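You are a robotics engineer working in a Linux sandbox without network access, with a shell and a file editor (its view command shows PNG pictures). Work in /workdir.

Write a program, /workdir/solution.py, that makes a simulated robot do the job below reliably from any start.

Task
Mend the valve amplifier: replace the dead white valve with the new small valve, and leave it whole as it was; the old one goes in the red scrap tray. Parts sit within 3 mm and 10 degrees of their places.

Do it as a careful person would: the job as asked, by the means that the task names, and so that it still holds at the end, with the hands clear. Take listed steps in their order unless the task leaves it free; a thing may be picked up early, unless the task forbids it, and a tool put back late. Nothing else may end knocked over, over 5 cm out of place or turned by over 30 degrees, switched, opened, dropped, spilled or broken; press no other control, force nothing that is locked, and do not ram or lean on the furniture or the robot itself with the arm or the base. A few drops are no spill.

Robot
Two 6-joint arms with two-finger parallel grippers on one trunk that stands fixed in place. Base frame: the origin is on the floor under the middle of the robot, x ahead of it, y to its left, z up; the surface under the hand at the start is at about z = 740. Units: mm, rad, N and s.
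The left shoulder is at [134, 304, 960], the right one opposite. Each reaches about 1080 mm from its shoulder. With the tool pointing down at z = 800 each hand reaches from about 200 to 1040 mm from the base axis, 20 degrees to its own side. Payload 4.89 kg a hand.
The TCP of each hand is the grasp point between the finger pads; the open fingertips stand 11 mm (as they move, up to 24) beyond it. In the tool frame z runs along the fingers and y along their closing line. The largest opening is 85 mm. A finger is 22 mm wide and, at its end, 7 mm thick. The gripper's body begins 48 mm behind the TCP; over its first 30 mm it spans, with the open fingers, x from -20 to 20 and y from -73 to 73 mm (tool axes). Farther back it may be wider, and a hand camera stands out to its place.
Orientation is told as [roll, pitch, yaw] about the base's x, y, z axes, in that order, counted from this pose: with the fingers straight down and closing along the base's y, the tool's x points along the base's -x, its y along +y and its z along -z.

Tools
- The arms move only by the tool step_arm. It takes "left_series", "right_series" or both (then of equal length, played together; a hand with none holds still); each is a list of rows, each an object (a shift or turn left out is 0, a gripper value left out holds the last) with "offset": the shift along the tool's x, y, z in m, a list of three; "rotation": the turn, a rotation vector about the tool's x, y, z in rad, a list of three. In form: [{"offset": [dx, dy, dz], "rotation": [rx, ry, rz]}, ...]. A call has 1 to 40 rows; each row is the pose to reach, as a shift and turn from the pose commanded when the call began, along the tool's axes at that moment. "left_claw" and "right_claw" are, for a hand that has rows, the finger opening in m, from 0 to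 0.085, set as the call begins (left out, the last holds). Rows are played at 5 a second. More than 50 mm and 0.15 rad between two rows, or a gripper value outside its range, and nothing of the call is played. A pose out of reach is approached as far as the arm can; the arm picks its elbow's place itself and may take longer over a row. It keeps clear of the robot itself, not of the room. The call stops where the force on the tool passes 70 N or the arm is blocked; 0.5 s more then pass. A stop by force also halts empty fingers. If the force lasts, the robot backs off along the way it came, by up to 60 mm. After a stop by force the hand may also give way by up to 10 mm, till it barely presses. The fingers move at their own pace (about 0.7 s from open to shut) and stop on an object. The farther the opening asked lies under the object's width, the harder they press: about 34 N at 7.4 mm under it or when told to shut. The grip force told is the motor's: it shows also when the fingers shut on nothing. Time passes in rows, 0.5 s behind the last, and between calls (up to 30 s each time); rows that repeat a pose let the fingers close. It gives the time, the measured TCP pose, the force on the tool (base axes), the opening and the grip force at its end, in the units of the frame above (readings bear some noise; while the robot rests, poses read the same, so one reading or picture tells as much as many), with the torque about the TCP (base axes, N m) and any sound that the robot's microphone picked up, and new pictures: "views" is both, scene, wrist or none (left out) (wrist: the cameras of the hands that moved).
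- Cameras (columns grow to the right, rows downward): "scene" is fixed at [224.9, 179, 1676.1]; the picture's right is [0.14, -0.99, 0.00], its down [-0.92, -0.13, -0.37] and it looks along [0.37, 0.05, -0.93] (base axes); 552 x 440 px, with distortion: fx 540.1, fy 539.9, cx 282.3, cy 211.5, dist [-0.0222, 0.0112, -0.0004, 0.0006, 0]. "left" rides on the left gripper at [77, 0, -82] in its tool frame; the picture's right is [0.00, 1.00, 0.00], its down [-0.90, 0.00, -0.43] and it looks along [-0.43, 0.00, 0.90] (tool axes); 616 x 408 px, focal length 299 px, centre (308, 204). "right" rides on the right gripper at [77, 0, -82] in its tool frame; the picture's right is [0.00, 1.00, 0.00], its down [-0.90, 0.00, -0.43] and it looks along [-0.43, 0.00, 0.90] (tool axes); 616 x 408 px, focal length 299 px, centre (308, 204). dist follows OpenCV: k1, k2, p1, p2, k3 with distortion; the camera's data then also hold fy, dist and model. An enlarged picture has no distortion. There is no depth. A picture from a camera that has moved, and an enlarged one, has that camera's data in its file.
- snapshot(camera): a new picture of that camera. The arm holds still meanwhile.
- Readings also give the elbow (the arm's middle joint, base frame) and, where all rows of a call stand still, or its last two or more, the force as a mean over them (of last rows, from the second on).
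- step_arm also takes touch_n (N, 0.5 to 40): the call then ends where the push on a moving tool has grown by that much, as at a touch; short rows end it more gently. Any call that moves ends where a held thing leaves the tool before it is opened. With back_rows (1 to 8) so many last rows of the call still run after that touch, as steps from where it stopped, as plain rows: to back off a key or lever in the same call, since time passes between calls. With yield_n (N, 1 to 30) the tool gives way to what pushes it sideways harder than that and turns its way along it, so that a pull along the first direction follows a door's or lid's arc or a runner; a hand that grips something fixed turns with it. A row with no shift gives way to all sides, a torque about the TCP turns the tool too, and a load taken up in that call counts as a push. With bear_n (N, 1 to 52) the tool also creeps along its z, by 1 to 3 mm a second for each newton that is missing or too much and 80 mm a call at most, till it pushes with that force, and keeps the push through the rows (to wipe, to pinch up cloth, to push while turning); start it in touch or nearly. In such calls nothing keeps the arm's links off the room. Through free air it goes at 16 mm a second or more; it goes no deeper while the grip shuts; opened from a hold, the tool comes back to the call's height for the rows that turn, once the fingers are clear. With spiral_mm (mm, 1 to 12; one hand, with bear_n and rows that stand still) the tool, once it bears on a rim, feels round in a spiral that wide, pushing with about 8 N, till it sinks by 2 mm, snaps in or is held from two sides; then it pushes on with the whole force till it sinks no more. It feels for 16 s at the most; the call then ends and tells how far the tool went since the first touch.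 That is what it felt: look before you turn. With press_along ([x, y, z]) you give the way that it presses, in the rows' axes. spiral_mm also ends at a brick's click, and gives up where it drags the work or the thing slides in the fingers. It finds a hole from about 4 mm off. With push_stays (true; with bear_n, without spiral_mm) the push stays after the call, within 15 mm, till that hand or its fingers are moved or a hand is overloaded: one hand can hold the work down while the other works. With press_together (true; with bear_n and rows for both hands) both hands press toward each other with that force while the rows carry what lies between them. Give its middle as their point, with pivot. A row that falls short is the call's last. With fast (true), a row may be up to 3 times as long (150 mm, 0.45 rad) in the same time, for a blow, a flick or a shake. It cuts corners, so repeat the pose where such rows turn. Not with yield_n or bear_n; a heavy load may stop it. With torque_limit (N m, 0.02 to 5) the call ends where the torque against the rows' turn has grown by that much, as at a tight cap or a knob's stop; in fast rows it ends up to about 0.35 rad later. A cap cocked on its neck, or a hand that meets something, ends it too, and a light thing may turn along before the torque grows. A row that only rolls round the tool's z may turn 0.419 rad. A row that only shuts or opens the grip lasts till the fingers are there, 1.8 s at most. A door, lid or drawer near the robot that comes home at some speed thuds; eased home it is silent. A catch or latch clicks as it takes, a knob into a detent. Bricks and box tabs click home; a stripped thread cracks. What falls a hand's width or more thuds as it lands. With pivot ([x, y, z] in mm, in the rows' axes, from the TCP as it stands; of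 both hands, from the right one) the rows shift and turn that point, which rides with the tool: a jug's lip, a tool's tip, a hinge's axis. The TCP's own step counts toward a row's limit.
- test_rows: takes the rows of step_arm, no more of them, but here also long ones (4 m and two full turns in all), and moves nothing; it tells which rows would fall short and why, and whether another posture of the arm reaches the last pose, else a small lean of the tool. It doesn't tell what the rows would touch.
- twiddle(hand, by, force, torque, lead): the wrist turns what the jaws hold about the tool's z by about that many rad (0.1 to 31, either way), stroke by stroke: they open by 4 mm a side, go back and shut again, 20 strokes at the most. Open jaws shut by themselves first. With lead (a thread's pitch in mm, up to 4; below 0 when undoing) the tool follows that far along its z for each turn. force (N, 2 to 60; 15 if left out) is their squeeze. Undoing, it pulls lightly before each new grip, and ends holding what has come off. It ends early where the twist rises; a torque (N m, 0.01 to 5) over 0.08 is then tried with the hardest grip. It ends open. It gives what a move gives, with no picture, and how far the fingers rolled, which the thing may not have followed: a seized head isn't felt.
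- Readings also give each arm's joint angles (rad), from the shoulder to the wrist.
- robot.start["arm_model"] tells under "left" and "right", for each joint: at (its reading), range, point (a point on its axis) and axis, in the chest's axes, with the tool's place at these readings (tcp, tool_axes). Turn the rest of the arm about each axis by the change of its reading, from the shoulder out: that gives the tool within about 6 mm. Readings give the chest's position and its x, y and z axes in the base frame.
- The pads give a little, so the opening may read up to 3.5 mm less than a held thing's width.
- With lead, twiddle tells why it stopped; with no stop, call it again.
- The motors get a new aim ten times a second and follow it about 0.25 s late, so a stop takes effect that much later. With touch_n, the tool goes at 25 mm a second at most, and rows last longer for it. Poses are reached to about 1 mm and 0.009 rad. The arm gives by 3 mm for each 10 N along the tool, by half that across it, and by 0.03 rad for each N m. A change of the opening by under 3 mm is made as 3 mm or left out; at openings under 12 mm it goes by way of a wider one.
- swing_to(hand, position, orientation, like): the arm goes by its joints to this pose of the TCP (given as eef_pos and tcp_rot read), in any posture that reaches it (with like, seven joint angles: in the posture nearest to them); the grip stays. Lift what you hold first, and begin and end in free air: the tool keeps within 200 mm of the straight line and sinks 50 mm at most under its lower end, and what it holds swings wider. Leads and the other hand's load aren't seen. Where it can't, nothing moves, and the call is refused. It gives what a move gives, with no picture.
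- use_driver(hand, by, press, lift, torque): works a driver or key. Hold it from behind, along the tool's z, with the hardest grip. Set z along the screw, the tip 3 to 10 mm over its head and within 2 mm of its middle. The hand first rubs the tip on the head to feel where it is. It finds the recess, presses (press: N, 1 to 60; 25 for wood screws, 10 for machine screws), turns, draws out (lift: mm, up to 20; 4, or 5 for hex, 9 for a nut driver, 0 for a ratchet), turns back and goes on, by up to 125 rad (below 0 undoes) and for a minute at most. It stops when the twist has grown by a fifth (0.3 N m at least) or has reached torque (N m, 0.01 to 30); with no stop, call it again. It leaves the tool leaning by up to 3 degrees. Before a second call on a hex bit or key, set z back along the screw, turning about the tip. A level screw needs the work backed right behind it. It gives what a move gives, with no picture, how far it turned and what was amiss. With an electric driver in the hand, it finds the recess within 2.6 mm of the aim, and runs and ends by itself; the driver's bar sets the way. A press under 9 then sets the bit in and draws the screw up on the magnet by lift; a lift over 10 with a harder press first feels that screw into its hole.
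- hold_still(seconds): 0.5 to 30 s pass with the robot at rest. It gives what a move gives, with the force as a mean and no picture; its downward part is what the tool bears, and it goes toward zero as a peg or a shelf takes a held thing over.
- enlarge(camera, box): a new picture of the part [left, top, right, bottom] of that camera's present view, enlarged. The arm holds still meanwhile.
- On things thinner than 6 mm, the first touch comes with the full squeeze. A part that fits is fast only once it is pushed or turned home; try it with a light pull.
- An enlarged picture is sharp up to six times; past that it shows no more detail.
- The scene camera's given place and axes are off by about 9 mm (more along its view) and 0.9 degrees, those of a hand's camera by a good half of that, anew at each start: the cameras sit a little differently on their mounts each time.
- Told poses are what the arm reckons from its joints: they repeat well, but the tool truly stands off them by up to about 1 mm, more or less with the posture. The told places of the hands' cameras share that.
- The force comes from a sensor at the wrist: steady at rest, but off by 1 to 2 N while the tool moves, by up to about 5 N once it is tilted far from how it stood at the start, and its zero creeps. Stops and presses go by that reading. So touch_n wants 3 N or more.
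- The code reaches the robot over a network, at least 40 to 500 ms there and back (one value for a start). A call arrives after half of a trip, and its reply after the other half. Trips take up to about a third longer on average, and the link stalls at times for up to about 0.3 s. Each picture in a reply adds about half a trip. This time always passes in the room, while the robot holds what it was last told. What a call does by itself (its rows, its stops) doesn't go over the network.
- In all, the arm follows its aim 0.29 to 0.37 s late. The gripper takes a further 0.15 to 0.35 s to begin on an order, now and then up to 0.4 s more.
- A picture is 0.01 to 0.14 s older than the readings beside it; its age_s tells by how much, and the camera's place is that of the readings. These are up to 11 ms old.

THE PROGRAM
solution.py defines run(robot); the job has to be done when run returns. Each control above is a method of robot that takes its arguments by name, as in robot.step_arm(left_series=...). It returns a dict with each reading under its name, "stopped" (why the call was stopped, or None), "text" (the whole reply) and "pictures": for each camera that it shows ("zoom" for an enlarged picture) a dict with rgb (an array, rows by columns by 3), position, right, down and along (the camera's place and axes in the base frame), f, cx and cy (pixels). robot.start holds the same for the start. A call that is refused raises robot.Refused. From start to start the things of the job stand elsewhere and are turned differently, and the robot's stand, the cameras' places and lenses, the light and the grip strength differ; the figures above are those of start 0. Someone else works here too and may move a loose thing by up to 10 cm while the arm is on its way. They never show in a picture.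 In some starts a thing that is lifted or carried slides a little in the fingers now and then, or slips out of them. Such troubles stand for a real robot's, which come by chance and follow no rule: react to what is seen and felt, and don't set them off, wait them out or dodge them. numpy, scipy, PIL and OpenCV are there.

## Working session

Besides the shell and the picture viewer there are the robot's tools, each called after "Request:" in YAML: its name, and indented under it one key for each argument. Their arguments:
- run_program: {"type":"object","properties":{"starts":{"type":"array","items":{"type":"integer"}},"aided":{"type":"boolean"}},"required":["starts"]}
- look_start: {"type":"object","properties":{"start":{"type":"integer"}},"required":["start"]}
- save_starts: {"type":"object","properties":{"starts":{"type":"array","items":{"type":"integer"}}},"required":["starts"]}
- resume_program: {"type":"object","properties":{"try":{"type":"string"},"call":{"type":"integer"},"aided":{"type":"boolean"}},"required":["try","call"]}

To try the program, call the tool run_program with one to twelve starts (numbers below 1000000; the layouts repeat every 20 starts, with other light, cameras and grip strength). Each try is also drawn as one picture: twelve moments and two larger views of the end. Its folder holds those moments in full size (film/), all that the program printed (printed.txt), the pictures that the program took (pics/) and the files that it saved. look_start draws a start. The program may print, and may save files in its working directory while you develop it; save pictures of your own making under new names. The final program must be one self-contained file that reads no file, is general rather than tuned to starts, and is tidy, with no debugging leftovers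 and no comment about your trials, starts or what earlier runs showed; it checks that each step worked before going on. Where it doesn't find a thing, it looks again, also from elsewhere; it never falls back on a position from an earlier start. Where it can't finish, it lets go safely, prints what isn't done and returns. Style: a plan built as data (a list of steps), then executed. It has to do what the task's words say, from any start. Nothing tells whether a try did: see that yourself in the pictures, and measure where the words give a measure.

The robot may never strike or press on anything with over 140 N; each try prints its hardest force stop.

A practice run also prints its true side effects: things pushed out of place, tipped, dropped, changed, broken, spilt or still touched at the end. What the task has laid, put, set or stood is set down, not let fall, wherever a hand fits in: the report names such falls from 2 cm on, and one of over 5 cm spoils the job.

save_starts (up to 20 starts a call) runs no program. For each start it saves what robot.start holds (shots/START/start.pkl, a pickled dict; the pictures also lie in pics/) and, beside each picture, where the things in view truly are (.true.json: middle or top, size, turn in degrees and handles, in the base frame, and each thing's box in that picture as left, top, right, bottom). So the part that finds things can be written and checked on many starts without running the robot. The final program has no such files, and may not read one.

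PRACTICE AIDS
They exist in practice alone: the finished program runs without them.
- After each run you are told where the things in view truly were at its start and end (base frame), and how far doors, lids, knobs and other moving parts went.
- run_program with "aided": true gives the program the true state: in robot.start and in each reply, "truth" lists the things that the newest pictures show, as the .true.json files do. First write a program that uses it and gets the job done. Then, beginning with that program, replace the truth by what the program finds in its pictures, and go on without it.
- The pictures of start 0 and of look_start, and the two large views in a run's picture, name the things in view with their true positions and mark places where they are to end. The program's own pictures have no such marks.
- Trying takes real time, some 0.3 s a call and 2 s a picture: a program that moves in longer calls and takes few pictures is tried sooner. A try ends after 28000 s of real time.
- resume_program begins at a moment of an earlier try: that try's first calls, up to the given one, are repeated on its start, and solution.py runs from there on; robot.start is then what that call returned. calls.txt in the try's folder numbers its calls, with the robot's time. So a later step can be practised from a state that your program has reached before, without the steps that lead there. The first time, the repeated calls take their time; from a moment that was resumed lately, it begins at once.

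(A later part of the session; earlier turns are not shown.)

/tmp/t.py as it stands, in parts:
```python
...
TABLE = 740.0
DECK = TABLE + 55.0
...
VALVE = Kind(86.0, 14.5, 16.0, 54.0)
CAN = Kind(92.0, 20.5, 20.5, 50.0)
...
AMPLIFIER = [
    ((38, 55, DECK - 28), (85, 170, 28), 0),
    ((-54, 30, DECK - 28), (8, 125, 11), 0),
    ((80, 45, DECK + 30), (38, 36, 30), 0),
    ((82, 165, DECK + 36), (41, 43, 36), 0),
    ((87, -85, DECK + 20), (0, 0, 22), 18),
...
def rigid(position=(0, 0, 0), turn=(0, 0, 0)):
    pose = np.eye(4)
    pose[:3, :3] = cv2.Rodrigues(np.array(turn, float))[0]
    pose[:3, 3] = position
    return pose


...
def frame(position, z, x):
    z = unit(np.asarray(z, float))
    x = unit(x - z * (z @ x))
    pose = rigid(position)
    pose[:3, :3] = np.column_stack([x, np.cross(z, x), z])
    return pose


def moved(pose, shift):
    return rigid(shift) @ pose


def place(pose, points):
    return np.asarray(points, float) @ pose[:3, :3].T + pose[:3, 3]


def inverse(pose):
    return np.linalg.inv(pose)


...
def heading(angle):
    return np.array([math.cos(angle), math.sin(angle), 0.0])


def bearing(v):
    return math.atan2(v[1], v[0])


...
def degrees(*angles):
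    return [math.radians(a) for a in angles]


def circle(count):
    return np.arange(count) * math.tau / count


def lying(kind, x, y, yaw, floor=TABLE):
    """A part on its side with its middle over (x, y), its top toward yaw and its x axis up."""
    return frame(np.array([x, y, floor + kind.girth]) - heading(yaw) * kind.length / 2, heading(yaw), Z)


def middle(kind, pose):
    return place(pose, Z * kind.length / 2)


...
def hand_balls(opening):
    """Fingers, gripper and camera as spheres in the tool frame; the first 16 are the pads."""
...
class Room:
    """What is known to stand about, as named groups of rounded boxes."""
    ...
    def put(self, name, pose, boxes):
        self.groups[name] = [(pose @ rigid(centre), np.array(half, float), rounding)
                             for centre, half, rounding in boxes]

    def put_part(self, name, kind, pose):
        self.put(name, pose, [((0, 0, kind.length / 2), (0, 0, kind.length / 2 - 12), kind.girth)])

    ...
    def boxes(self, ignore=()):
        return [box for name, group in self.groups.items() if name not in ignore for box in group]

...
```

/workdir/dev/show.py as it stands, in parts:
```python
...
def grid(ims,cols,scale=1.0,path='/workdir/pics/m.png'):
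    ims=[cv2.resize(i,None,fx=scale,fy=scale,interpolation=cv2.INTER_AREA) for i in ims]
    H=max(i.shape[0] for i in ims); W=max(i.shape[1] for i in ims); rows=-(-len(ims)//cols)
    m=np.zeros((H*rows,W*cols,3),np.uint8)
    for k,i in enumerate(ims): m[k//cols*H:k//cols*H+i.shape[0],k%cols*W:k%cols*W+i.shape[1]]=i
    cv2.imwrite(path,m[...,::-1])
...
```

Request:
run_program:
  starts: [11,12,13,14,15,16,17,18,19]
  aided: true

```text
start 11: the program ran to its end; ended at 52 s after 34 calls; force stops 0; side effects: none; picture: runs/011_start11/film.png
truly, at the start (base frame, mm): big power valve middle [725.0, 232.0, 848.0], turned -90.0 degrees; big power valve middle [725.0, 292.0, 848.0], turned -90.0 degrees; new small valve middle [576.0, 373.0, 756.0], turned 111.0 degrees; blue shielding can middle [725.0, 115.0, 841.0], turned -90.0 degrees; dead white valve middle [725.0, 115.0, 839.0], turned -90.0 degrees; scrap tray top [756.0, -72.0, 744.0], turned -82.0 degrees; valve block middle [685.0, 394.0, 751.0], turned -96.0 degrees; red scrap tray middle [756.0, -72.0, 756.0], turned -82.0 degrees; red jack plug middle [694.0, -211.0, 747.0], turned 179.0 degrees; yellow jack plug middle [738.0, -193.0, 747.0], turned 179.0 degrees; green jack plug middle [782.0, -209.0, 747.0], turned 179.0 degrees; valve amplifier chassis middle [756.0, 170.0, 803.0], turned -90.0 degrees; purple jack plug middle [826.0, -199.0, 747.0], turned 179.0 degrees
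truly, at the end (base frame, mm): big power valve middle [725.0, 232.0, 848.0], turned -90.0 degrees; big power valve middle [725.0, 292.0, 848.0], turned -90.0 degrees; new small valve middle [576.0, 373.0, 756.0], turned 111.0 degrees; blue shielding can middle [725.0, 115.0, 841.0], turned -90.0 degrees; dead white valve middle [725.0, 115.0, 839.0], turned -90.0 degrees; scrap tray top [756.0, -72.0, 744.0], turned -82.0 degrees; red scrap tray middle [756.0, -72.0, 756.0], turned -82.0 degrees; yellow jack plug middle [738.0, -193.0, 747.0], turned 179.0 degrees; green jack plug middle [782.0, -209.0, 747.0], turned 179.0 degrees; purple jack plug middle [826.0, -199.0, 747.0], turned 179.0 degrees; red jack plug middle [694.0, -211.0, 747.0], turned 179.0 degrees; valve amplifier chassis middle [756.0, 170.0, 803.0], turned -90.0 degrees; valve leaflet middle [1004.0, 157.0, 873.0], turned -97.0 degrees; pedalboard middle [958.0, -410.0, 781.0], turned -90.0 degrees
t 51.5

start 12: the program ran to its end; ended at 54 s after 34 calls; force stops 0; side effects: none; picture: runs/011_start12/film.png
truly, at the start (base frame, mm): big power valve middle [625.0, 282.0, 848.0], turned -90.0 degrees; big power valve middle [625.0, 342.0, 848.0], turned -90.0 degrees; new small valve middle [499.0, 335.0, 756.0], turned 179.0 degrees; blue shielding can middle [625.0, 165.0, 841.0], turned -90.0 degrees; dead white valve middle [625.0, 165.0, 839.0], turned -90.0 degrees; scrap tray top [751.0, -29.0, 744.0], turned -77.0 degrees; yellow jack plug middle [638.0, -143.0, 747.0], turned 179.0 degrees; red jack plug middle [594.0, -161.0, 747.0], turned 179.0 degrees; red scrap tray middle [751.0, -29.0, 756.0], turned -77.0 degrees; valve block middle [663.0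, 467.0, 751.0], turned -70.0 degrees; green jack plug middle [682.0, -159.0, 747.0], turned 179.0 degrees; valve amplifier chassis middle [656.0, 220.0, 803.0], turned -90.0 degrees; purple jack plug middle [726.0, -149.0, 747.0], turned 179.0 degrees
truly, at the end (base frame, mm): big power valve middle [625.0, 282.0, 848.0], turned -90.0 degrees; big power valve middle [625.0, 342.0, 848.0], turned -90.0 degrees; new small valve middle [499.0, 335.0, 756.0], turned 179.0 degrees; blue shielding can middle [625.0, 165.0, 841.0], turned -90.0 degrees; dead white valve middle [625.0, 165.0, 839.0], turned -90.0 degrees; scrap tray top [751.0, -29.0, 744.0], turned -77.0 degrees; red scrap tray middle [751.0, -29.0, 756.0], turned -77.0 degrees; purple jack plug middle [726.0, -149.0, 747.0], turned 179.0 degrees; green jack plug middle [682.0, -159.0, 747.0], turned 179.0 degrees; yellow jack plug middle [638.0, -143.0, 747.0], turned 179.0 degrees; red jack plug middle [594.0, -161.0, 747.0], turned 179.0 degrees; valve amplifier chassis middle [656.0, 220.0, 803.0], turned -90.0 degrees; pedalboard middle [858.0, -360.0, 781.0], turned -90.0 degrees; valve leaflet middle [918.0, 335.0, 873.0], turned -84.0 degrees; patch plan card middle [1019.0, -360.0, 883.0], turned -90.0 degrees
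t 52.9

start 13: the program ran to its end; ended at 44 s after 34 calls; force stops 0; side effects: none; picture: runs/011_start13/film.png
truly, at the start (base frame, mm): big power valve middle [625.0, 282.0, 848.0], turned -90.0 degrees; big power valve middle [625.0, 342.0, 848.0], turned -90.0 degrees; new small valve middle [729.0, 496.0, 756.0], turned -3.0 degrees; blue shielding can middle [625.0, 165.0, 841.0], turned -90.0 degrees; dead white valve middle [625.0, 165.0, 839.0], turned -90.0 degrees; scrap tray top [612.0, -18.0, 744.0], turned -93.0 degrees; valve block middle [639.0, 444.0, 751.0], turned -72.0 degrees; red scrap tray middle [612.0, -18.0, 756.0], turned -93.0 degrees; yellow jack plug middle [638.0, -143.0, 747.0], turned 179.0 degrees; red jack plug middle [594.0, -161.0, 747.0], turned 179.0 degrees; valve amplifier chassis middle [656.0, 220.0, 803.0], turned -90.0 degrees; green jack plug middle [682.0, -159.0, 747.0], turned 179.0 degrees; purple jack plug middle [726.0, -149.0, 747.0], turned 179.0 degrees; valve leaflet middle [900.0, 311.0, 873.0], turned -93.0 degrees
truly, at the end (base frame, mm): big power valve middle [625.0, 282.0, 848.0], turned -90.0 degrees; big power valve middle [625.0, 342.0, 848.0], turned -90.0 degrees; new small valve middle [729.0, 496.0, 756.0], turned -3.0 degrees; blue shielding can middle [625.0, 165.0, 841.0], turned -90.0 degrees; dead white valve middle [625.0, 165.0, 839.0], turned -90.0 degrees; scrap tray top [612.0, -18.0, 744.0], turned -93.0 degrees; red scrap tray middle [612.0, -18.0, 756.0], turned -93.0 degrees; yellow jack plug middle [638.0, -143.0, 747.0], turned 179.0 degrees; red jack plug middle [594.0, -161.0, 747.0], turned 179.0 degrees; green jack plug middle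 [682.0, -159.0, 747.0], turned 179.0 degrees; purple jack plug middle [726.0, -149.0, 747.0], turned 179.0 degrees; valve amplifier chassis middle [656.0, 220.0, 803.0], turned -90.0 degrees; pedalboard middle [858.0, -360.0, 781.0], turned -90.0 degrees; valve leaflet middle [900.0, 311.0, 873.0], turned -93.0 degrees
t 43.4

start 14: the program ran to its end; ended at 44 s after 34 calls; force stops 0; side effects: none; picture: runs/011_start14/film.png
truly, at the start (base frame, mm): big power valve middle [725.0, 232.0, 848.0], turned -90.0 degrees; big power valve middle [725.0, 292.0, 848.0], turned -90.0 degrees; new small valve middle [922.0, 460.0, 756.0], turned -9.0 degrees; blue shielding can middle [725.0, 115.0, 841.0], turned -90.0 degrees; dead white valve middle [725.0, 115.0, 839.0], turned -90.0 degrees; scrap tray top [626.0, -87.0, 744.0], turned -83.0 degrees; valve block middle [730.0, 446.0, 751.0], turned -113.0 degrees; valve amplifier chassis middle [756.0, 170.0, 803.0], turned -90.0 degrees; red scrap tray middle [626.0, -87.0, 756.0], turned -83.0 degrees
truly, at the end (base frame, mm): big power valve middle [725.0, 232.0, 848.0], turned -90.0 degrees; big power valve middle [725.0, 292.0, 848.0], turned -90.0 degrees; new small valve middle [922.0, 460.0, 756.0], turned -9.0 degrees; blue shielding can middle [725.0, 115.0, 841.0], turned -90.0 degrees; dead white valve middle [725.0, 115.0, 839.0], turned -90.0 degrees; scrap tray top [626.0, -87.0, 744.0], turned -83.0 degrees; red scrap tray middle [626.0, -87.0, 756.0], turned -83.0 degrees; red jack plug middle [694.0, -211.0, 747.0], turned 179.0 degrees; yellow jack plug middle [738.0, -193.0, 747.0], turned 179.0 degrees; green jack plug middle [782.0, -209.0, 747.0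], turned 179.0 degrees; purple jack plug middle [826.0, -199.0, 747.0], turned 179.0 degrees; valve amplifier chassis middle [756.0, 170.0, 803.0], turned -90.0 degrees; valve leaflet middle [1064.0, 54.0, 873.0], turned -88.0 degrees
t 43.6

start 15: the program ran to its end; ended at 43 s after 34 calls; force stops 0; side effects: none; picture: runs/011_start15/film.png
truly, at the start (base frame, mm): big power valve middle [625.0, 232.0, 848.0], turned -90.0 degrees; big power valve middle [625.0, 292.0, 848.0], turned -90.0 degrees; new small valve middle [534.0, 455.0, 756.0], turned 133.0 degrees; blue shielding can middle [625.0, 115.0, 841.0], turned -90.0 degrees; dead white valve middle [625.0, 115.0, 839.0], turned -90.0 degrees; scrap tray top [620.0, -64.0, 744.0], turned -87.0 degrees; red scrap tray middle [620.0, -64.0, 756.0], turned -87.0 degrees; valve block middle [565.0, 407.0, 751.0], turned -115.0 degrees; valve amplifier chassis middle [656.0, 170.0, 803.0], turned -90.0 degrees; yellow jack plug middle [638.0, -193.0, 747.0], turned 179.0 degrees; red jack plug middle [594.0, -211.0, 747.0], turned 179.0 degrees; green jack plug middle [682.0, -209.0, 747.0], turned 179.0 degrees; purple jack plug middle [726.0, -199.0, 747.0], turned 179.0 degrees
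truly, at the end (base frame, mm): big power valve middle [625.0, 232.0, 848.0], turned -90.0 degrees; big power valve middle [625.0, 292.0, 848.0], turned -90.0 degrees; new small valve middle [534.0, 455.0, 756.0], turned 133.0 degrees; blue shielding can middle [625.0, 115.0, 841.0], turned -90.0 degrees; dead white valve middle [625.0, 115.0, 839.0], turned -90.0 degrees; scrap tray top [620.0, -64.0, 744.0], turned -87.0 degrees; red scrap tray middle [620.0, -64.0, 756.0], turned -87.0 degrees; yellow jack plug middle [638.0, -193.0, 747.0], turned 179.0 degrees; green jack plug middle [682.0, -209.0, 747.0], turned 179.0 degrees; red jack plug middle [594.0, -211.0, 747.0], turned 179.0 degrees; purple jack plug middle [726.0, -199.0, 747.0], turned 179.0 degrees; valve amplifier chassis middle [656.0, 170.0, 803.0], turned -90.0 degrees; valve leaflet middle [938.0, 237.0, 873.0], turned -78.0 degrees; pedalboard middle [858.0, -410.0, 781.0], turned -90.0 degrees
t 43.1

start 16: the program ran to its end; ended at 46 s after 34 calls; force stops 0; side effects: none; picture: runs/011_start16/film.png
truly, at the start (base frame, mm): big power valve middle [625.0, 232.0, 848.0], turned -90.0 degrees; big power valve middle [625.0, 292.0, 848.0], turned -90.0 degrees; new small valve middle [629.0, 505.0, 756.0], turned -4.0 degrees; blue shielding can middle [625.0, 115.0, 841.0], turned -90.0 degrees; dead white valve middle [625.0, 115.0, 839.0], turned -90.0 degrees; scrap tray top [641.0, -76.0, 744.0], turned -85.0 degrees; valve block middle [672.0, 398.0, 751.0], turned -54.0 degrees; valve amplifier chassis middle [656.0, 170.0, 803.0], turned -90.0 degrees; red scrap tray middle [641.0, -76.0, 756.0], turned -85.0 degrees; red jack plug middle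 [594.0, -211.0, 747.0], turned 179.0 degrees; yellow jack plug middle [638.0, -193.0, 747.0], turned 179.0 degrees
truly, at the end (base frame, mm): big power valve middle [625.0, 232.0, 848.0], turned -90.0 degrees; big power valve middle [625.0, 292.0, 848.0], turned -90.0 degrees; new small valve middle [629.0, 505.0, 756.0], turned -4.0 degrees; blue shielding can middle [625.0, 115.0, 841.0], turned -90.0 degrees; dead white valve middle [625.0, 115.0, 839.0], turned -90.0 degrees; scrap tray top [641.0, -76.0, 744.0], turned -85.0 degrees; red scrap tray middle [641.0, -76.0, 756.0], turned -85.0 degrees; yellow jack plug middle [638.0, -193.0, 747.0], turned 179.0 degrees; green jack plug middle [682.0, -209.0, 747.0], turned 179.0 degrees; purple jack plug middle [726.0, -199.0, 747.0], turned 179.0 degrees; red jack plug middle [594.0, -211.0, 747.0], turned 179.0 degrees; valve amplifier chassis middle [656.0, 170.0, 803.0], turned -90.0 degrees; pedalboard middle [858.0, -410.0, 781.0], turned -90.0 degrees; valve leaflet middle [918.0, 240.0, 873.0], turned -96.0 degrees
t 45.4

start 17: the program ran to its end; ended at 43 s after 34 calls; force stops 0; side effects: none; picture: runs/011_start17/film.png
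truly, at the start (base frame, mm): big power valve middle [725.0, 232.0, 848.0], turned -90.0 degrees; big power valve middle [725.0, 292.0, 848.0], turned -90.0 degrees; new small valve middle [672.0, 457.0, 756.0], turned -98.0 degrees; blue shielding can middle [725.0, 115.0, 841.0], turned -90.0 degrees; dead white valve middle [725.0, 115.0, 839.0], turned -90.0 degrees; scrap tray top [778.0, -87.0, 744.0], turned -83.0 degrees; red scrap tray middle [778.0, -87.0, 756.0], turned -83.0 degrees; red jack plug middle [694.0, -211.0, 747.0], turned 179.0 degrees; yellow jack plug middle [738.0, -193.0, 747.0], turned 179.0 degrees; valve amplifier chassis middle [756.0, 170.0, 803.0], turned -90.0 degrees; valve block middle [826.0, 417.0, 751.0], turned -87.0 degrees; green jack plug middle [782.0, -209.0, 747.0], turned 179.0 degrees
truly, at the end (base frame, mm): big power valve middle [725.0, 232.0, 848.0], turned -90.0 degrees; big power valve middle [725.0, 292.0, 848.0], turned -90.0 degrees; new small valve middle [672.0, 457.0, 756.0], turned -98.0 degrees; blue shielding can middle [725.0, 115.0, 841.0], turned -90.0 degrees; dead white valve middle [725.0, 115.0, 839.0], turned -90.0 degrees; scrap tray top [778.0, -87.0, 744.0], turned -83.0 degrees; red scrap tray middle [778.0, -87.0, 756.0], turned -83.0 degrees; yellow jack plug middle [738.0, -193.0, 747.0], turned 179.0 degrees; purple jack plug middle [826.0, -199.0, 747.0], turned 179.0 degrees; green jack plug middle [782.0, -209.0, 747.0], turned 179.0 degrees; red jack plug middle [694.0, -211.0, 747.0], turned 179.0 degrees; valve amplifier chassis middle [756.0, 170.0, 803.0], turned -90.0 degrees; pedalboard middle [958.0, -410.0, 781.0], turned -90.0 degrees; valve leaflet middle [1011.0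, 289.0, 873.0], turned -79.0 degrees
t 43.2

start 18: the program ran to its end; ended at 59 s after 34 calls; force stops 0; side effects: none; picture: runs/011_start18/film.png
truly, at the start (base frame, mm): big power valve middle [525.0, 232.0, 848.0], turned -90.0 degrees; big power valve middle [525.0, 292.0, 848.0], turned -90.0 degrees; new small valve middle [466.0, 395.0, 756.0], turned 148.0 degrees; blue shielding can middle [525.0, 115.0, 841.0], turned -90.0 degrees; dead white valve middle [525.0, 115.0, 839.0], turned -90.0 degrees; scrap tray top [643.0, -70.0, 744.0], turned -88.0 degrees; red scrap tray middle [643.0, -70.0, 756.0], turned -88.0 degrees; valve amplifier chassis middle [556.0, 170.0, 803.0], turned -90.0 degrees; yellow jack plug middle [538.0, -193.0, 747.0], turned 179.0 degrees; valve block middle [575.0, 395.0, 751.0], turned -97.0 degrees; purple jack plug middle [626.0, -199.0, 747.0], turned 179.0 degrees; green jack plug middle [582.0, -209.0, 747.0], turned 179.0 degrees; red jack plug middle [494.0, -211.0, 747.0], turned 179.0 degrees; valve leaflet middle [801.0, 240.0, 873.0], turned -87.0 degrees
truly, at the end (base frame, mm): big power valve middle [525.0, 232.0, 848.0], turned -90.0 degrees; big power valve middle [525.0, 292.0, 848.0], turned -90.0 degrees; new small valve middle [466.0, 395.0, 756.0], turned 148.0 degrees; blue shielding can middle [525.0, 115.0, 841.0], turned -90.0 degrees; dead white valve middle [525.0, 115.0, 839.0], turned -90.0 degrees; scrap tray top [643.0, -70.0, 744.0], turned -88.0 degrees; red scrap tray middle [643.0, -70.0, 756.0], turned -88.0 degrees; purple jack plug middle [626.0, -199.0, 747.0], turned 179.0 degrees; green jack plug middle [582.0, -209.0, 747.0], turned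 179.0 degrees; yellow jack plug middle [538.0, -193.0, 747.0], turned 179.0 degrees; red jack plug middle [494.0, -211.0, 747.0], turned 179.0 degrees; valve amplifier chassis middle [556.0, 170.0, 803.0], turned -90.0 degrees; valve leaflet middle [801.0, 240.0, 873.0], turned -87.0 degrees; pedalboard middle [758.0, -410.0, 781.0], turned -90.0 degrees; patch plan card middle [919.0, -410.0, 883.0], turned -90.0 degrees
t 58.3

start 19: the program ran to its end; ended at 42 s after 34 calls; force stops 0; side effects: none; picture: runs/011_start19/film.png
truly, at the start (base frame, mm): big power valve middle [725.0, 232.0, 848.0], turned -90.0 degrees; big power valve middle [725.0, 292.0, 848.0], turned -90.0 degrees; new small valve middle [597.0, 266.0, 756.0], turned 169.0 degrees; blue shielding can middle [725.0, 115.0, 841.0], turned -90.0 degrees; dead white valve middle [725.0, 115.0, 839.0], turned -90.0 degrees; scrap tray top [717.0, -82.0, 744.0], turned -89.0 degrees; red scrap tray middle [717.0, -82.0, 756.0], turned -89.0 degrees; red jack plug middle [694.0, -211.0, 747.0], turned 179.0 degrees; yellow jack plug middle [738.0, -193.0, 747.0], turned 179.0 degrees; green jack plug middle [782.0, -209.0, 747.0], turned 179.0 degrees; purple jack plug middle [826.0, -199.0, 747.0], turned 179.0 degrees; valve block middle [756.0, 434.0, 751.0], turned -89.0 degrees
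truly, at the end (base frame, mm): big power valve middle [725.0, 232.0, 848.0], turned -90.0 degrees; big power valve middle [725.0, 292.0, 848.0], turned -90.0 degrees; new small valve middle [597.0, 266.0, 756.0], turned 169.0 degrees; blue shielding can middle [725.0, 115.0, 841.0], turned -90.0 degrees; dead white valve middle [725.0, 115.0, 839.0], turned -90.0 degrees; scrap tray top [717.0, -82.0, 744.0], turned -89.0 degrees; red scrap tray middle [717.0, -82.0, 756.0], turned -89.0 degrees; yellow jack plug middle [738.0, -193.0, 747.0], turned 179.0 degrees; green jack plug middle [782.0, -209.0, 747.0], turned 179.0 degrees; red jack plug middle [694.0, -211.0, 747.0], turned 179.0 degrees; purple jack plug middle [826.0, -199.0, 747.0], turned 179.0 degrees; valve amplifier chassis middle [756.0, 170.0, 803.0], turned -90.0 degrees; valve leaflet middle [975.0, 193.0, 873.0], turned -89.0 degrees; pedalboard middle [958.0, -410.0, 781.0], turned -90.0 degrees
t 42.0
```

```bash
cd /workdir && cat > dev/data.py <<'E'
import glob,pickle,re
def data():
    D={}
    for f in sorted(glob.glob('/workdir/runs/0[01][019]_start*/data.pkl')):
        s=int(re.search(r'start(\d+)',f).group(1)); log,T,mount=pickle.load(open(f,'rb'))
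        D[s]=({l['name']:l for l in log},T,mount)
    return dict(sorted(D.items()))
E
python - <<'E'
import sys; sys.path.insert(0,'dev')
from data import data; from show import grid
D=data()
grid([d[0]['valve']['pic']['rgb'][54:354,128:488] for d in D.values()],5,0.9)
E
```

```text
(no output)
```

View /workdir/pics/m.png

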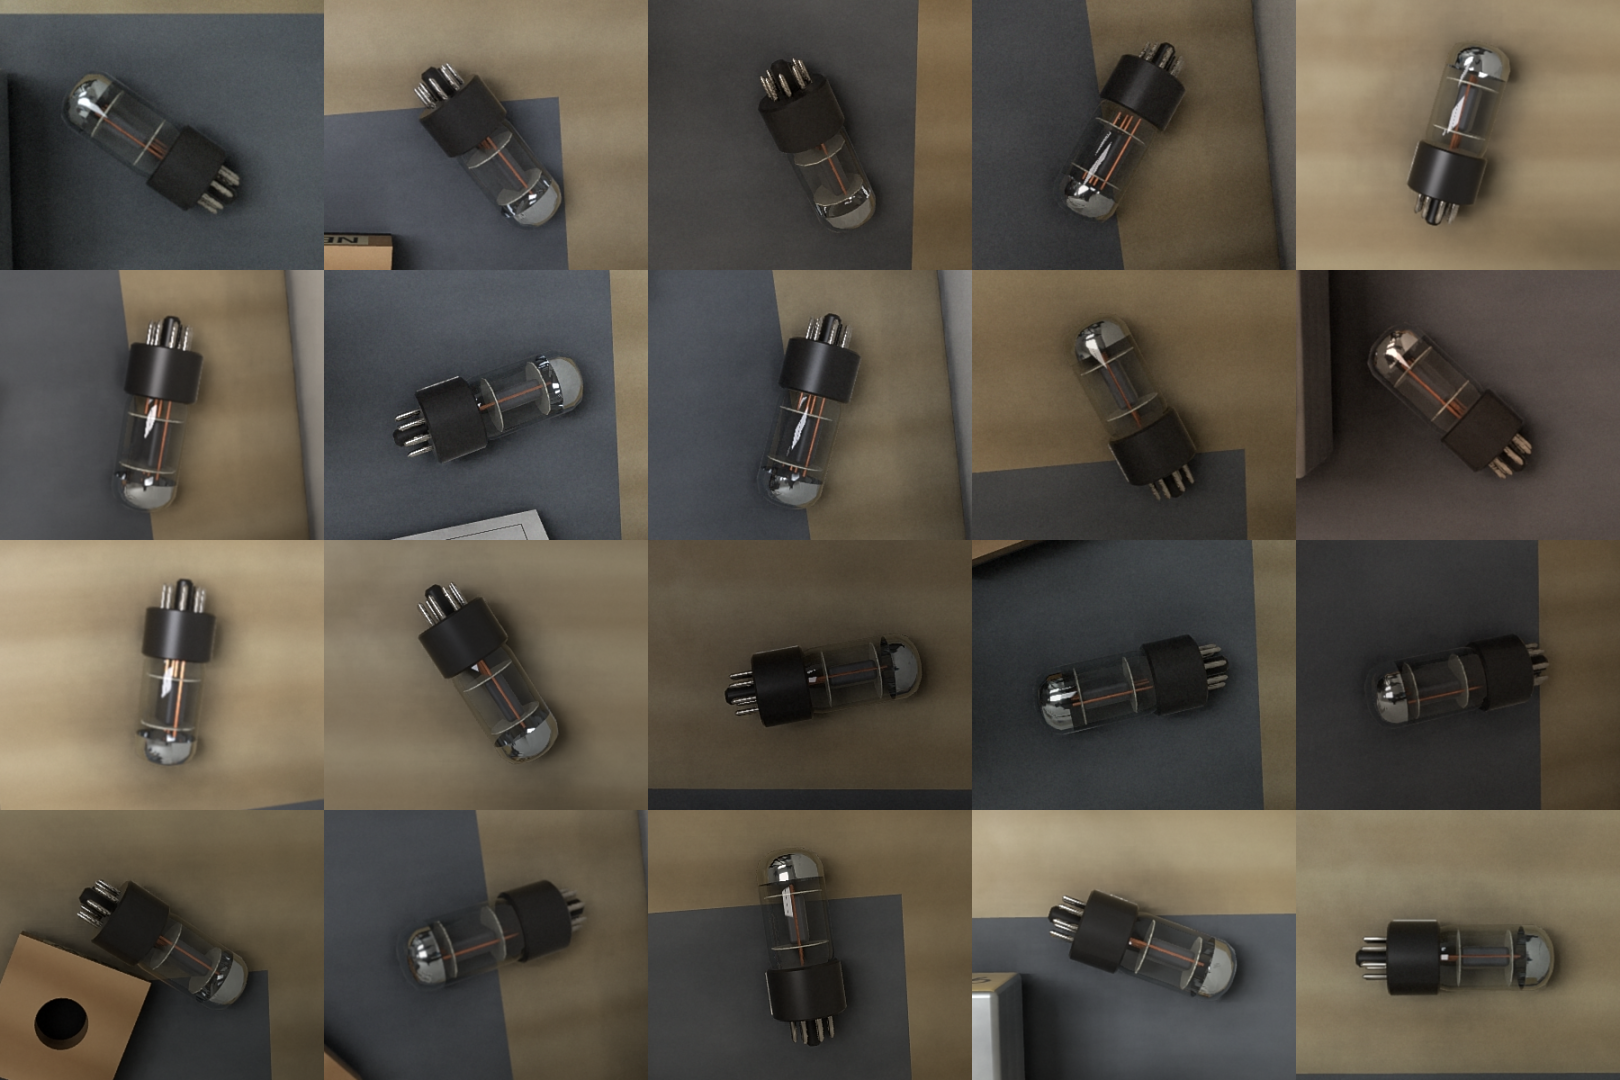

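```bash
cd /workdir && cat > dev/p2_vision.py <<'E'


# ------------------------------------------------------------------------------------ pictures

Look = namedtuple("Look", "shade warm red grain")
Match = namedtuple("Match", "points pixels normals weights")
Find = namedtuple("Find", "score pose")


class View:
    """A picture of the hand camera, as maps of shade, warmth, redness and grain."""

    def __init__(self, picture, mount_error, distance):
        self.told = frame(picture["position"], picture["along"], np.array(picture["right"]))
        self.mount_error = mount_error
        self.focal, self.centre = picture["f"], np.array([picture["cx"], picture["cy"]]) - 0.5
        self.scale = self.focal / distance
        self.rgb = picture["rgb"].astype(np.float32)
        self.sharp = self.maps(0.8)
        self.soft = self.maps(max(0.6, 0.7 * self.scale))

    def maps(self, blur):
        rgb = cv2.GaussianBlur(self.rgb, (0, 0), blur)
        floor = 0.1 * float(rgb.mean()) + 3
        light, shade = np.log(rgb + floor), np.log(rgb.mean(axis=2) + floor)
        slope = np.hypot(*np.gradient(shade)) * np.float32(self.scale)
        grain = cv2.GaussianBlur(slope, (0, 0), 1.5 * self.scale)
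        return np.dstack([shade, light[..., 0] - light[..., 2], light[..., 0] - light[..., 1], grain])

    @property
    def pose(self):
        return self.told @ rigid(self.mount_error[:3], self.mount_error[3:])

    def project(self, points, pose=None):
        local = place(inverse(self.pose if pose is None else pose), points)
        return self.centre + self.focal * local[..., :2] / np.maximum(local[..., 2:], 1.0)

    def hide(self, boxes, margin=0.0):
        """Blank out whatever lies behind these rounded boxes."""
        blind = np.zeros(self.rgb.shape[:2], np.uint8)
        corners = np.array(list(itertools.product((-1, 1), repeat=3)))
        camera = self.pose
        for pose, half, rounding in boxes:
            points = place(pose, corners * half)
            halo = (rounding + margin) * np.array([camera[:3, :3] @ heading(a) for a in circle(10)])
            points = (points[:, None] + halo).reshape(-1, 3)
            points = points[(points - camera[:3, 3]) @ camera[:3, 2] > 10]
            if len(points) > 2:
                cv2.fillConvexPoly(blind, cv2.convexHull(self.project(points).astype(np.int32)), 1)
        self.sharp[blind > 0] = self.soft[blind > 0] = np.nan
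        return self

    @staticmethod
    def read(maps, pixels):
        flat = pixels.reshape(-1, pixels.shape[-2], 2).astype(np.float32)
        values = cv2.remap(maps, flat, None, cv2.INTER_LINEAR, borderValue=[math.nan] * 4)
        return values.reshape(*pixels.shape[:-1], 4)

    def means(self, points):
        """The mean look of each row of points; NaN where too few of them are in sight."""
        values = self.read(self.soft, self.project(points))
        seen = np.isfinite(values[..., 0]).sum(axis=-1)
        total = np.nansum(values, axis=-2).T
        return Look(*np.where(seen >= 0.4 * points.shape[-2], total / np.maximum(seen, 1), np.nan))


# A template has groups of probe points in a thing's frame, and a rule that turns their mean looks
# into clues which are about 1 each where the thing is. Laid gives the thing's pose at (x, y, yaw).
Template = namedtuple("Template", "probes rule laid period")


def lattice(xs, ys, zs):
    return np.array(list(itertools.product(xs, ys, zs)), float)


def ring(radius, z, count=12):
    return np.array([heading(a) * radius + Z * z for a in circle(count)])


def oblong(x, y, z):
    steps = np.linspace(-0.75, 0.75, 5)
    return np.vstack([lattice((-x, x), steps * y, [z]), lattice(steps * x, (-y, y), [z])])


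def standing(floor):
    return lambda yaw: rigid(Z * floor, Z * yaw)


def scan(view, template, spots, yaws):
    """The best place for a template among the spots (x, y) and yaws."""
    best, shifts = Find(-1.0, None), np.column_stack([spots, np.zeros(len(spots))])
    for yaw in yaws:
        pose = template.laid(yaw)
        looks = {name: view.means(shifts[:, None] + place(pose, points)) for name, points in template.probes.items()}
        clues = np.tanh(np.array(template.rule(**looks)))
        missing = np.isnan(clues)
        scores = np.where(missing.mean(axis=0) < 0.45, np.where(missing, 0.2, clues).mean(axis=0), -1.0)
        scores += np.where(missing, 1.0, clues).min(axis=0).clip(max=0.2) - 0.2
        if scores.max() > best.score:
            best = Find(float(scores.max()), (*spots[scores.argmax()], yaw))
    return best


def search(view, template, centre, reach, step=5.0, yaw=0.0, swing=math.pi):
    """Scan the ground about centre coarsely, then ever more finely about the best place."""
    reach, turn = np.broadcast_to(reach, 2), min(0.26, swing / 2)
    swing = min(swing, template.period / 2)
    for _ in range(3):
        xs, ys = (np.arange(-r, r + step / 2, step) for r in reach)
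        yaws = yaw + np.arange(-swing, swing + 1e-3, turn) if template.period else [yaw]
        found = scan(view, template, lattice(xs, ys, [0])[:, :2] + centre[:2], yaws)
        if found.pose is None:
            return found
        centre, yaw = np.array(found.pose[:2]), found.pose[2]
        reach, step, swing, turn = (step * 1.2,) * 2, step * 0.3, turn, turn / 3
    return Find(found.score, moved(template.laid(yaw), [*centre, 0]))


def standing_can(floor):
    def rule(rim, wall, mouth, around):
        return [(around.warm - rim.warm) / 0.6, (around.warm - wall.warm) / 0.6, -rim.warm / 0.7,
                (mouth.warm - rim.warm + 0.5) / 0.8]

    probes = {"rim": ring(17, CAN.length), "wall": lattice([0], [0], (8, 16, 24, 32)),
              "mouth": ring(4, CAN.length - 5, 4), "around": np.vstack([ring(27, CAN.length), ring(30, 0)])}
    return Template(probes, rule, standing(floor), 0.0)


def lying_can(floor):
    def rule(body, left, right, front, back):
        return [(side.warm - body.warm) / 0.6 for side in (left, right, front, back)] + [-body.warm / 0.7]

    along, across = np.linspace(8, 84, 6), (-14, 0, 14)
    probes = {"body": lattice([0], (-17, 0, 17), np.linspace(3, 89, 6)),
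              "left": lattice([0], [25], along), "right": lattice([0], [-25], along),
              "front": lattice([0], across, [-7]), "back": lattice([0], across, [99])}
    return Template(probes, rule, lambda yaw: lying(CAN, 0, 0, yaw, floor), math.pi)


def lying_valve(floor):
    def rule(base, beside, pins, glass, dome, left, right, ends):
        return [(beside.shade - base.shade) / 0.35, (dome.shade - base.shade) / 0.6,
                (pins.grain - base.grain) / 0.06, (pins.grain + dome.grain - 2 * ends.grain) / 0.12,
                (glass.grain - left.grain) / 0.05, (glass.grain - right.grain) / 0.05]

    along = np.linspace(42, 80, 5)
    probes = {"base": lattice([0], (-12, -6, 6, 12), (18, 25, 32)), "beside": lattice([0], (-21, 21), (18, 25, 32)),
              "pins": lattice([0], (-7, 0, 7), (3, 9)), "glass": lattice([0], (-6, 0, 6), (40, 47, 58, 69)),
              "dome": lattice([0], (-7, 0, 7), (75, 81)), "ends": lattice([0], (-9, 0, 9), (-9, 95)),
              "left": lattice([0], [21], along), "right": lattice([0], [-21], along)}
    return Template(probes, rule, lambda yaw: lying(VALVE, 0, 0, yaw, floor), math.tau)


def block_rule(hole, collar, edge, corners, around):
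    return [(collar.shade - hole.shade) / 1.2, (collar.red - around.red) / 0.25,
            (edge.red - around.red) / 0.25, (corners.red - around.red) / 0.25, collar.warm / 0.5]


def tray_rule(floor, rim, around):
    return [(floor.red - around.red) / 0.8, (rim.red - around.red) / 0.9, floor.red / 0.7]


def leaflet_rule(foot, below, left, beyond_left, right, beyond_right):
    return [(foot.shade - below.shade) / 0.5, (left.shade - beyond_left.shade) / 0.5,
            (right.shade - beyond_right.shade) / 0.5]


def wall_rule(bench, wall, beyond):
    return [(bench.warm - wall.warm) / 0.3, (bench.warm - beyond.warm) / 0.3]


BLOCK = Template({"hole": ring(7, 20, 6), "collar": ring(14, 22), "edge": oblong(27, 27, 22),
                  "corners": lattice((-26, 26), (-26, 26), [22]), "around": oblong(35, 35, 22)},
                 block_rule, standing(TABLE), math.pi / 2)
TRAY = Template({"floor": lattice((-40, 0, 40), (-25, 0, 25), [4]), "rim": oblong(62, 42, 32),
                 "around": oblong(70, 50, 32)}, tray_rule, standing(TABLE), math.pi)
LEAFLET = Template({"foot": lattice([0], np.linspace(-200, 200, 21), [4]),
                    "below": lattice([0], np.linspace(-200, 200, 21), [-9]),
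                    **{name: lattice([0], [y], np.linspace(5, 60, 6)) for name, y in (
                        ("left", 205), ("beyond_left", 217), ("right", -205), ("beyond_right", -217))}},
                   leaflet_rule, lambda yaw: standing(TABLE)(yaw) @ rigid(turn=Y * 0.46), math.tau)
WALL = Template({name: lattice(np.linspace(-200, 150, 15), ys, [0]) for name, ys in (
    ("bench", (-12, -5)), ("wall", (5, 12)), ("beyond", (25, 40)))}, wall_rule, standing(TABLE), math.tau)
E
cat > dev/load.py <<'E'
import sys; sys.path.insert(0,'/workdir/dev')
import pickle, time
from data import data; from show import grid
for _f in ('p1_motion','p2_vision'): exec(compile(open(f'/workdir/dev/{_f}.py').read(),_f,'exec'))
np.set_printoptions(precision=2,suppress=True,linewidth=170)
def hand_boxes(l):
    return [(l['tool']@rigid(b[:3]),np.zeros(3),b[3]) for b in hand_balls(l['opening'])[:26]]
E
cat > /tmp/t1.py <<'E'
exec(open('/workdir/dev/load.py').read())
D=data()
for s,(L,T,mount) in D.items():
    err=np.zeros(6); t0=time.time()
    V={k:View(L[k]['pic'],err,450).hide(hand_boxes(L[k]),3) for k in ('over','left','right')}
    c=np.array(T['blue shielding can']['centre'])
    f=search(V['over'],standing_can(DECK),np.array([680,170]),(300,300),4)
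    out=[s,'can %.2f'%f.score,(f.pose[:2,3]-c[:2]).round()]
    C=rigid([*f.pose[:2,3],0]); room=Room(); room.put('amp',C,AMPLIFIER); room.put_part('can',CAN,f.pose)
    for v in V.values(): v.hide(room.boxes(('table','trunk')),4)
    c=C[:3,3]
    w=search(V['left'],WALL,c+[0,500,0],(0,220),4,0,0.1); out+=['wall %.2f'%w.score,round(w.pose[1,3]-c[1])]
    lt=T['valve leaflet']; ly=math.radians(lt['yaw']+90); lp=np.array(lt['centre'][:2])-96*heading(ly)[:2]
    for k in V:
        l=search(V[k],LEAFLET,c+[220,60,0],(100,200),6,0,0.3)
        out+=['%.2f'%l.score,l.pose is not None and (l.pose[:2,3]-lp).round()]
    for name,tp,k,cen,re in (('valve block',BLOCK,'left',[0,300,0],(250,170)),('red scrap tray',TRAY,'right',[0,-190,0],(250,150)),('new small valve',lying_valve(TABLE),'left',[0,250,0],(280,220))):
        f=search(V[k],tp,c+cen,re)
        p=middle(VALVE,f.pose) if 'new' in name else f.pose[:3,3]
        a=bearing(f.pose[:3,2]) if 'new' in name else bearing(f.pose[:3,0])
        d=(a-math.radians(T[name]['yaw']-90)+tp.period/2)%tp.period-tp.period/2
        out+=[name[-5:],'%.2f'%f.score,(p[:2]-T[name]['centre'][:2]).round(),round(math.degrees(d))]
    print(*out,round(time.time()-t0,1))
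E
python /tmp/t1.py
```

```text
0 can 0.59 [  4. -13.] wall 0.69 484 0.89 [ 9. -7.] 0.74 [5. 0.] 0.88 [ 7. -6.] block 0.72 [ 3. -8.] 0  tray 0.62 [ 6. -5.] 0 valve 0.88 [ 3. -8.] 9 3.4
1 can 0.83 [3. 1.] wall 0.69 478 0.69 [-25.  -6.] 0.66 [9. 8.] 0.63 [133. -44.] block 0.73 [ 5. -1.] 1  tray 0.62 [7. 3.] 0 valve 0.90 [8. 1.] 15 3.9
2 can 0.78 [3. 3.] wall 0.69 479 0.67 [16.  6.] 0.70 [14.  3.] 0.67 [12.  4.] block 0.63 [9. 2.] 0  tray 0.67 [ 7. 10.] 0 valve 0.90 [8. 6.] 17 4.7
3 can 0.69 [-5. -7.] wall 0.70 483 0.89 [ 4. -3.] 0.68 [ 6. -2.] 0.91 [ 2. -3.] block 0.78 [-2. -5.] 0  tray 0.63 [ -4. -23.] -2 valve 0.93 [-0. -4.] 14 4.5
4 can 0.82 [-3.  2.] wall 0.69 472 0.67 [-0.  0.] 0.92 [ 1. -2.] 0.67 [110. -18.] block 0.75 [-4. -4.] 0  tray 0.63 [-15. -14.] 88 valve 0.93 [-2. -2.] 21 4.3
5 can 0.82 [ 3. -2.] wall 0.67 481 0.69 [12. -3.] 0.70 [ 9. -7.] 0.63 [ 7. -5.] block 0.74 [ 3. -3.] -1  tray 0.63 [-14. -17.] 87 valve 0.91 [ 9. -5.] 14 4.3
6 can 0.77 [-3. -3.] wall 0.70 484 0.67 [90. -6.] 0.89 [2. 3.] 0.64 [125.  10.] block 0.74 [-2.  0.] 1  tray 0.76 [-1.  3.] 1 valve 0.93 [-3.  2.] 12 4.8
7 can 0.87 [ 1. -1.] wall 0.69 480 0.60 [118.  34.] 0.57 [23. -0.] 0.56 [107. -93.] block 0.68 [ 2. -2.] 0  tray 0.72 [ 1. -0.] 0 valve 0.94 [ 2. -1.] 17 4.9
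8 can 0.82 [-1. -3.] wall 0.70 488 0.11 [-109.   87.] 0.70 [ 7. -7.] 0.64 [ 14. -11.] block 0.74 [-1. -1.] 0  tray 0.78 [-2.  1.] -1 valve 0.91 [-0.  4.] 9 4.3
9 can 0.32 [-1. -3.] wall 0.69 478 0.68 [   6. -104.] 0.71 [ 7. -5.] 0.91 [ 3. -1.] block 0.71 [-0. -4.] 1  tray 0.75 [-4.  1.] -1 valve 0.85 [-4. -3.] 12 4.1
10 can 0.80 [-8.  7.] wall 0.68 472 0.32 [-59. -50.] 0.69 [8. 4.] 0.66 [12.  7.] block 0.68 [-1.  4.] 1  tray 0.68 [-0. 10.] 1 valve 0.81 [6. 3.] 9 4.5
11 can 0.80 [-2.  1.] wall 0.69 483 0.65 [ 118. -181.] 0.71 [9. 0.] 0.87 [-0. -1.] block 0.72 [-3. -0.] 1  tray 0.79 [-1.  1.] 0 valve 0.97 [-5. -1.] 16 4.3
12 can 0.56 [-5.  5.] wall 0.70 483 0.87 [ 4. 10.] 0.70 [10.  8.] 0.70 [10.  8.] block 0.79 [2. 5.] 1  tray 0.81 [-0.  8.] 0 valve 0.92 [386. -19.] 104 4.2
13 can 0.61 [-2. -2.] wall 0.69 481 0.85 [9. 0.] 0.86 [ 9. -0.] 0.68 [113.  -7.] block 0.77 [ 6. -1.] 2  tray 0.69 [5. 0.] -1 valve 0.94 [ 7. -2.] 12 4.3
14 can 0.78 [-0.  2.] wall 0.69 478 0.70 [12. -1.] 0.55 [-26.   6.] 0.71 [13. -0.] block 0.77 [ 3. -0.] 1  tray 0.68 [7. 5.] 1 valve 0.89 [ 1. -0.] 15 4.4
15 can 0.84 [-2.  4.] wall 0.70 471 0.67 [ 3. -4.] 0.71 [ 2. -3.] 0.91 [ 4. -5.] block 0.70 [ 2. -1.] 0  tray 0.69 [0. 4.] 0 valve 0.93 [ 4. -1.] 14 4.2
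16 can 0.81 [-7.  7.] wall 0.65 480 0.70 [-22.  -0.] 0.86 [-2.  3.] 0.66 [105.  -5.] block 0.73 [-6.  5.] 0  tray 0.69 [-5.  5.] -1 valve 0.84 [ 248. -276.] -84 4.5
17 can 0.79 [-0. -5.] wall 0.68 478 0.68 [10. -7.] 0.70 [ 7. -4.] 0.66 [ 9. -4.] block 0.78 [-1. -6.] 0  tray 0.80 [-0. -5.] 1 valve 0.96 [-4. -9.] 13 4.2
18 can 0.73 [3. 2.] wall 0.70 476 0.87 [1. 1.] 0.89 [5. 2.] 0.67 [111.  12.] block 0.74 [-2.  1.] 0  tray 0.77 [-3.  5.] 1 valve 0.92 [2. 1.] 12 3.7
19 can 0.79 [ 7. -3.] wall 0.70 478 0.61 [ 154. -175.] 0.63 [25.  6.] 0.63 [145. -15.] block 0.77 [ 9. -5.] 0  tray 0.73 [ 8. -2.] -2 valve 0.88 [ 7. -2.] 4 4.2
```

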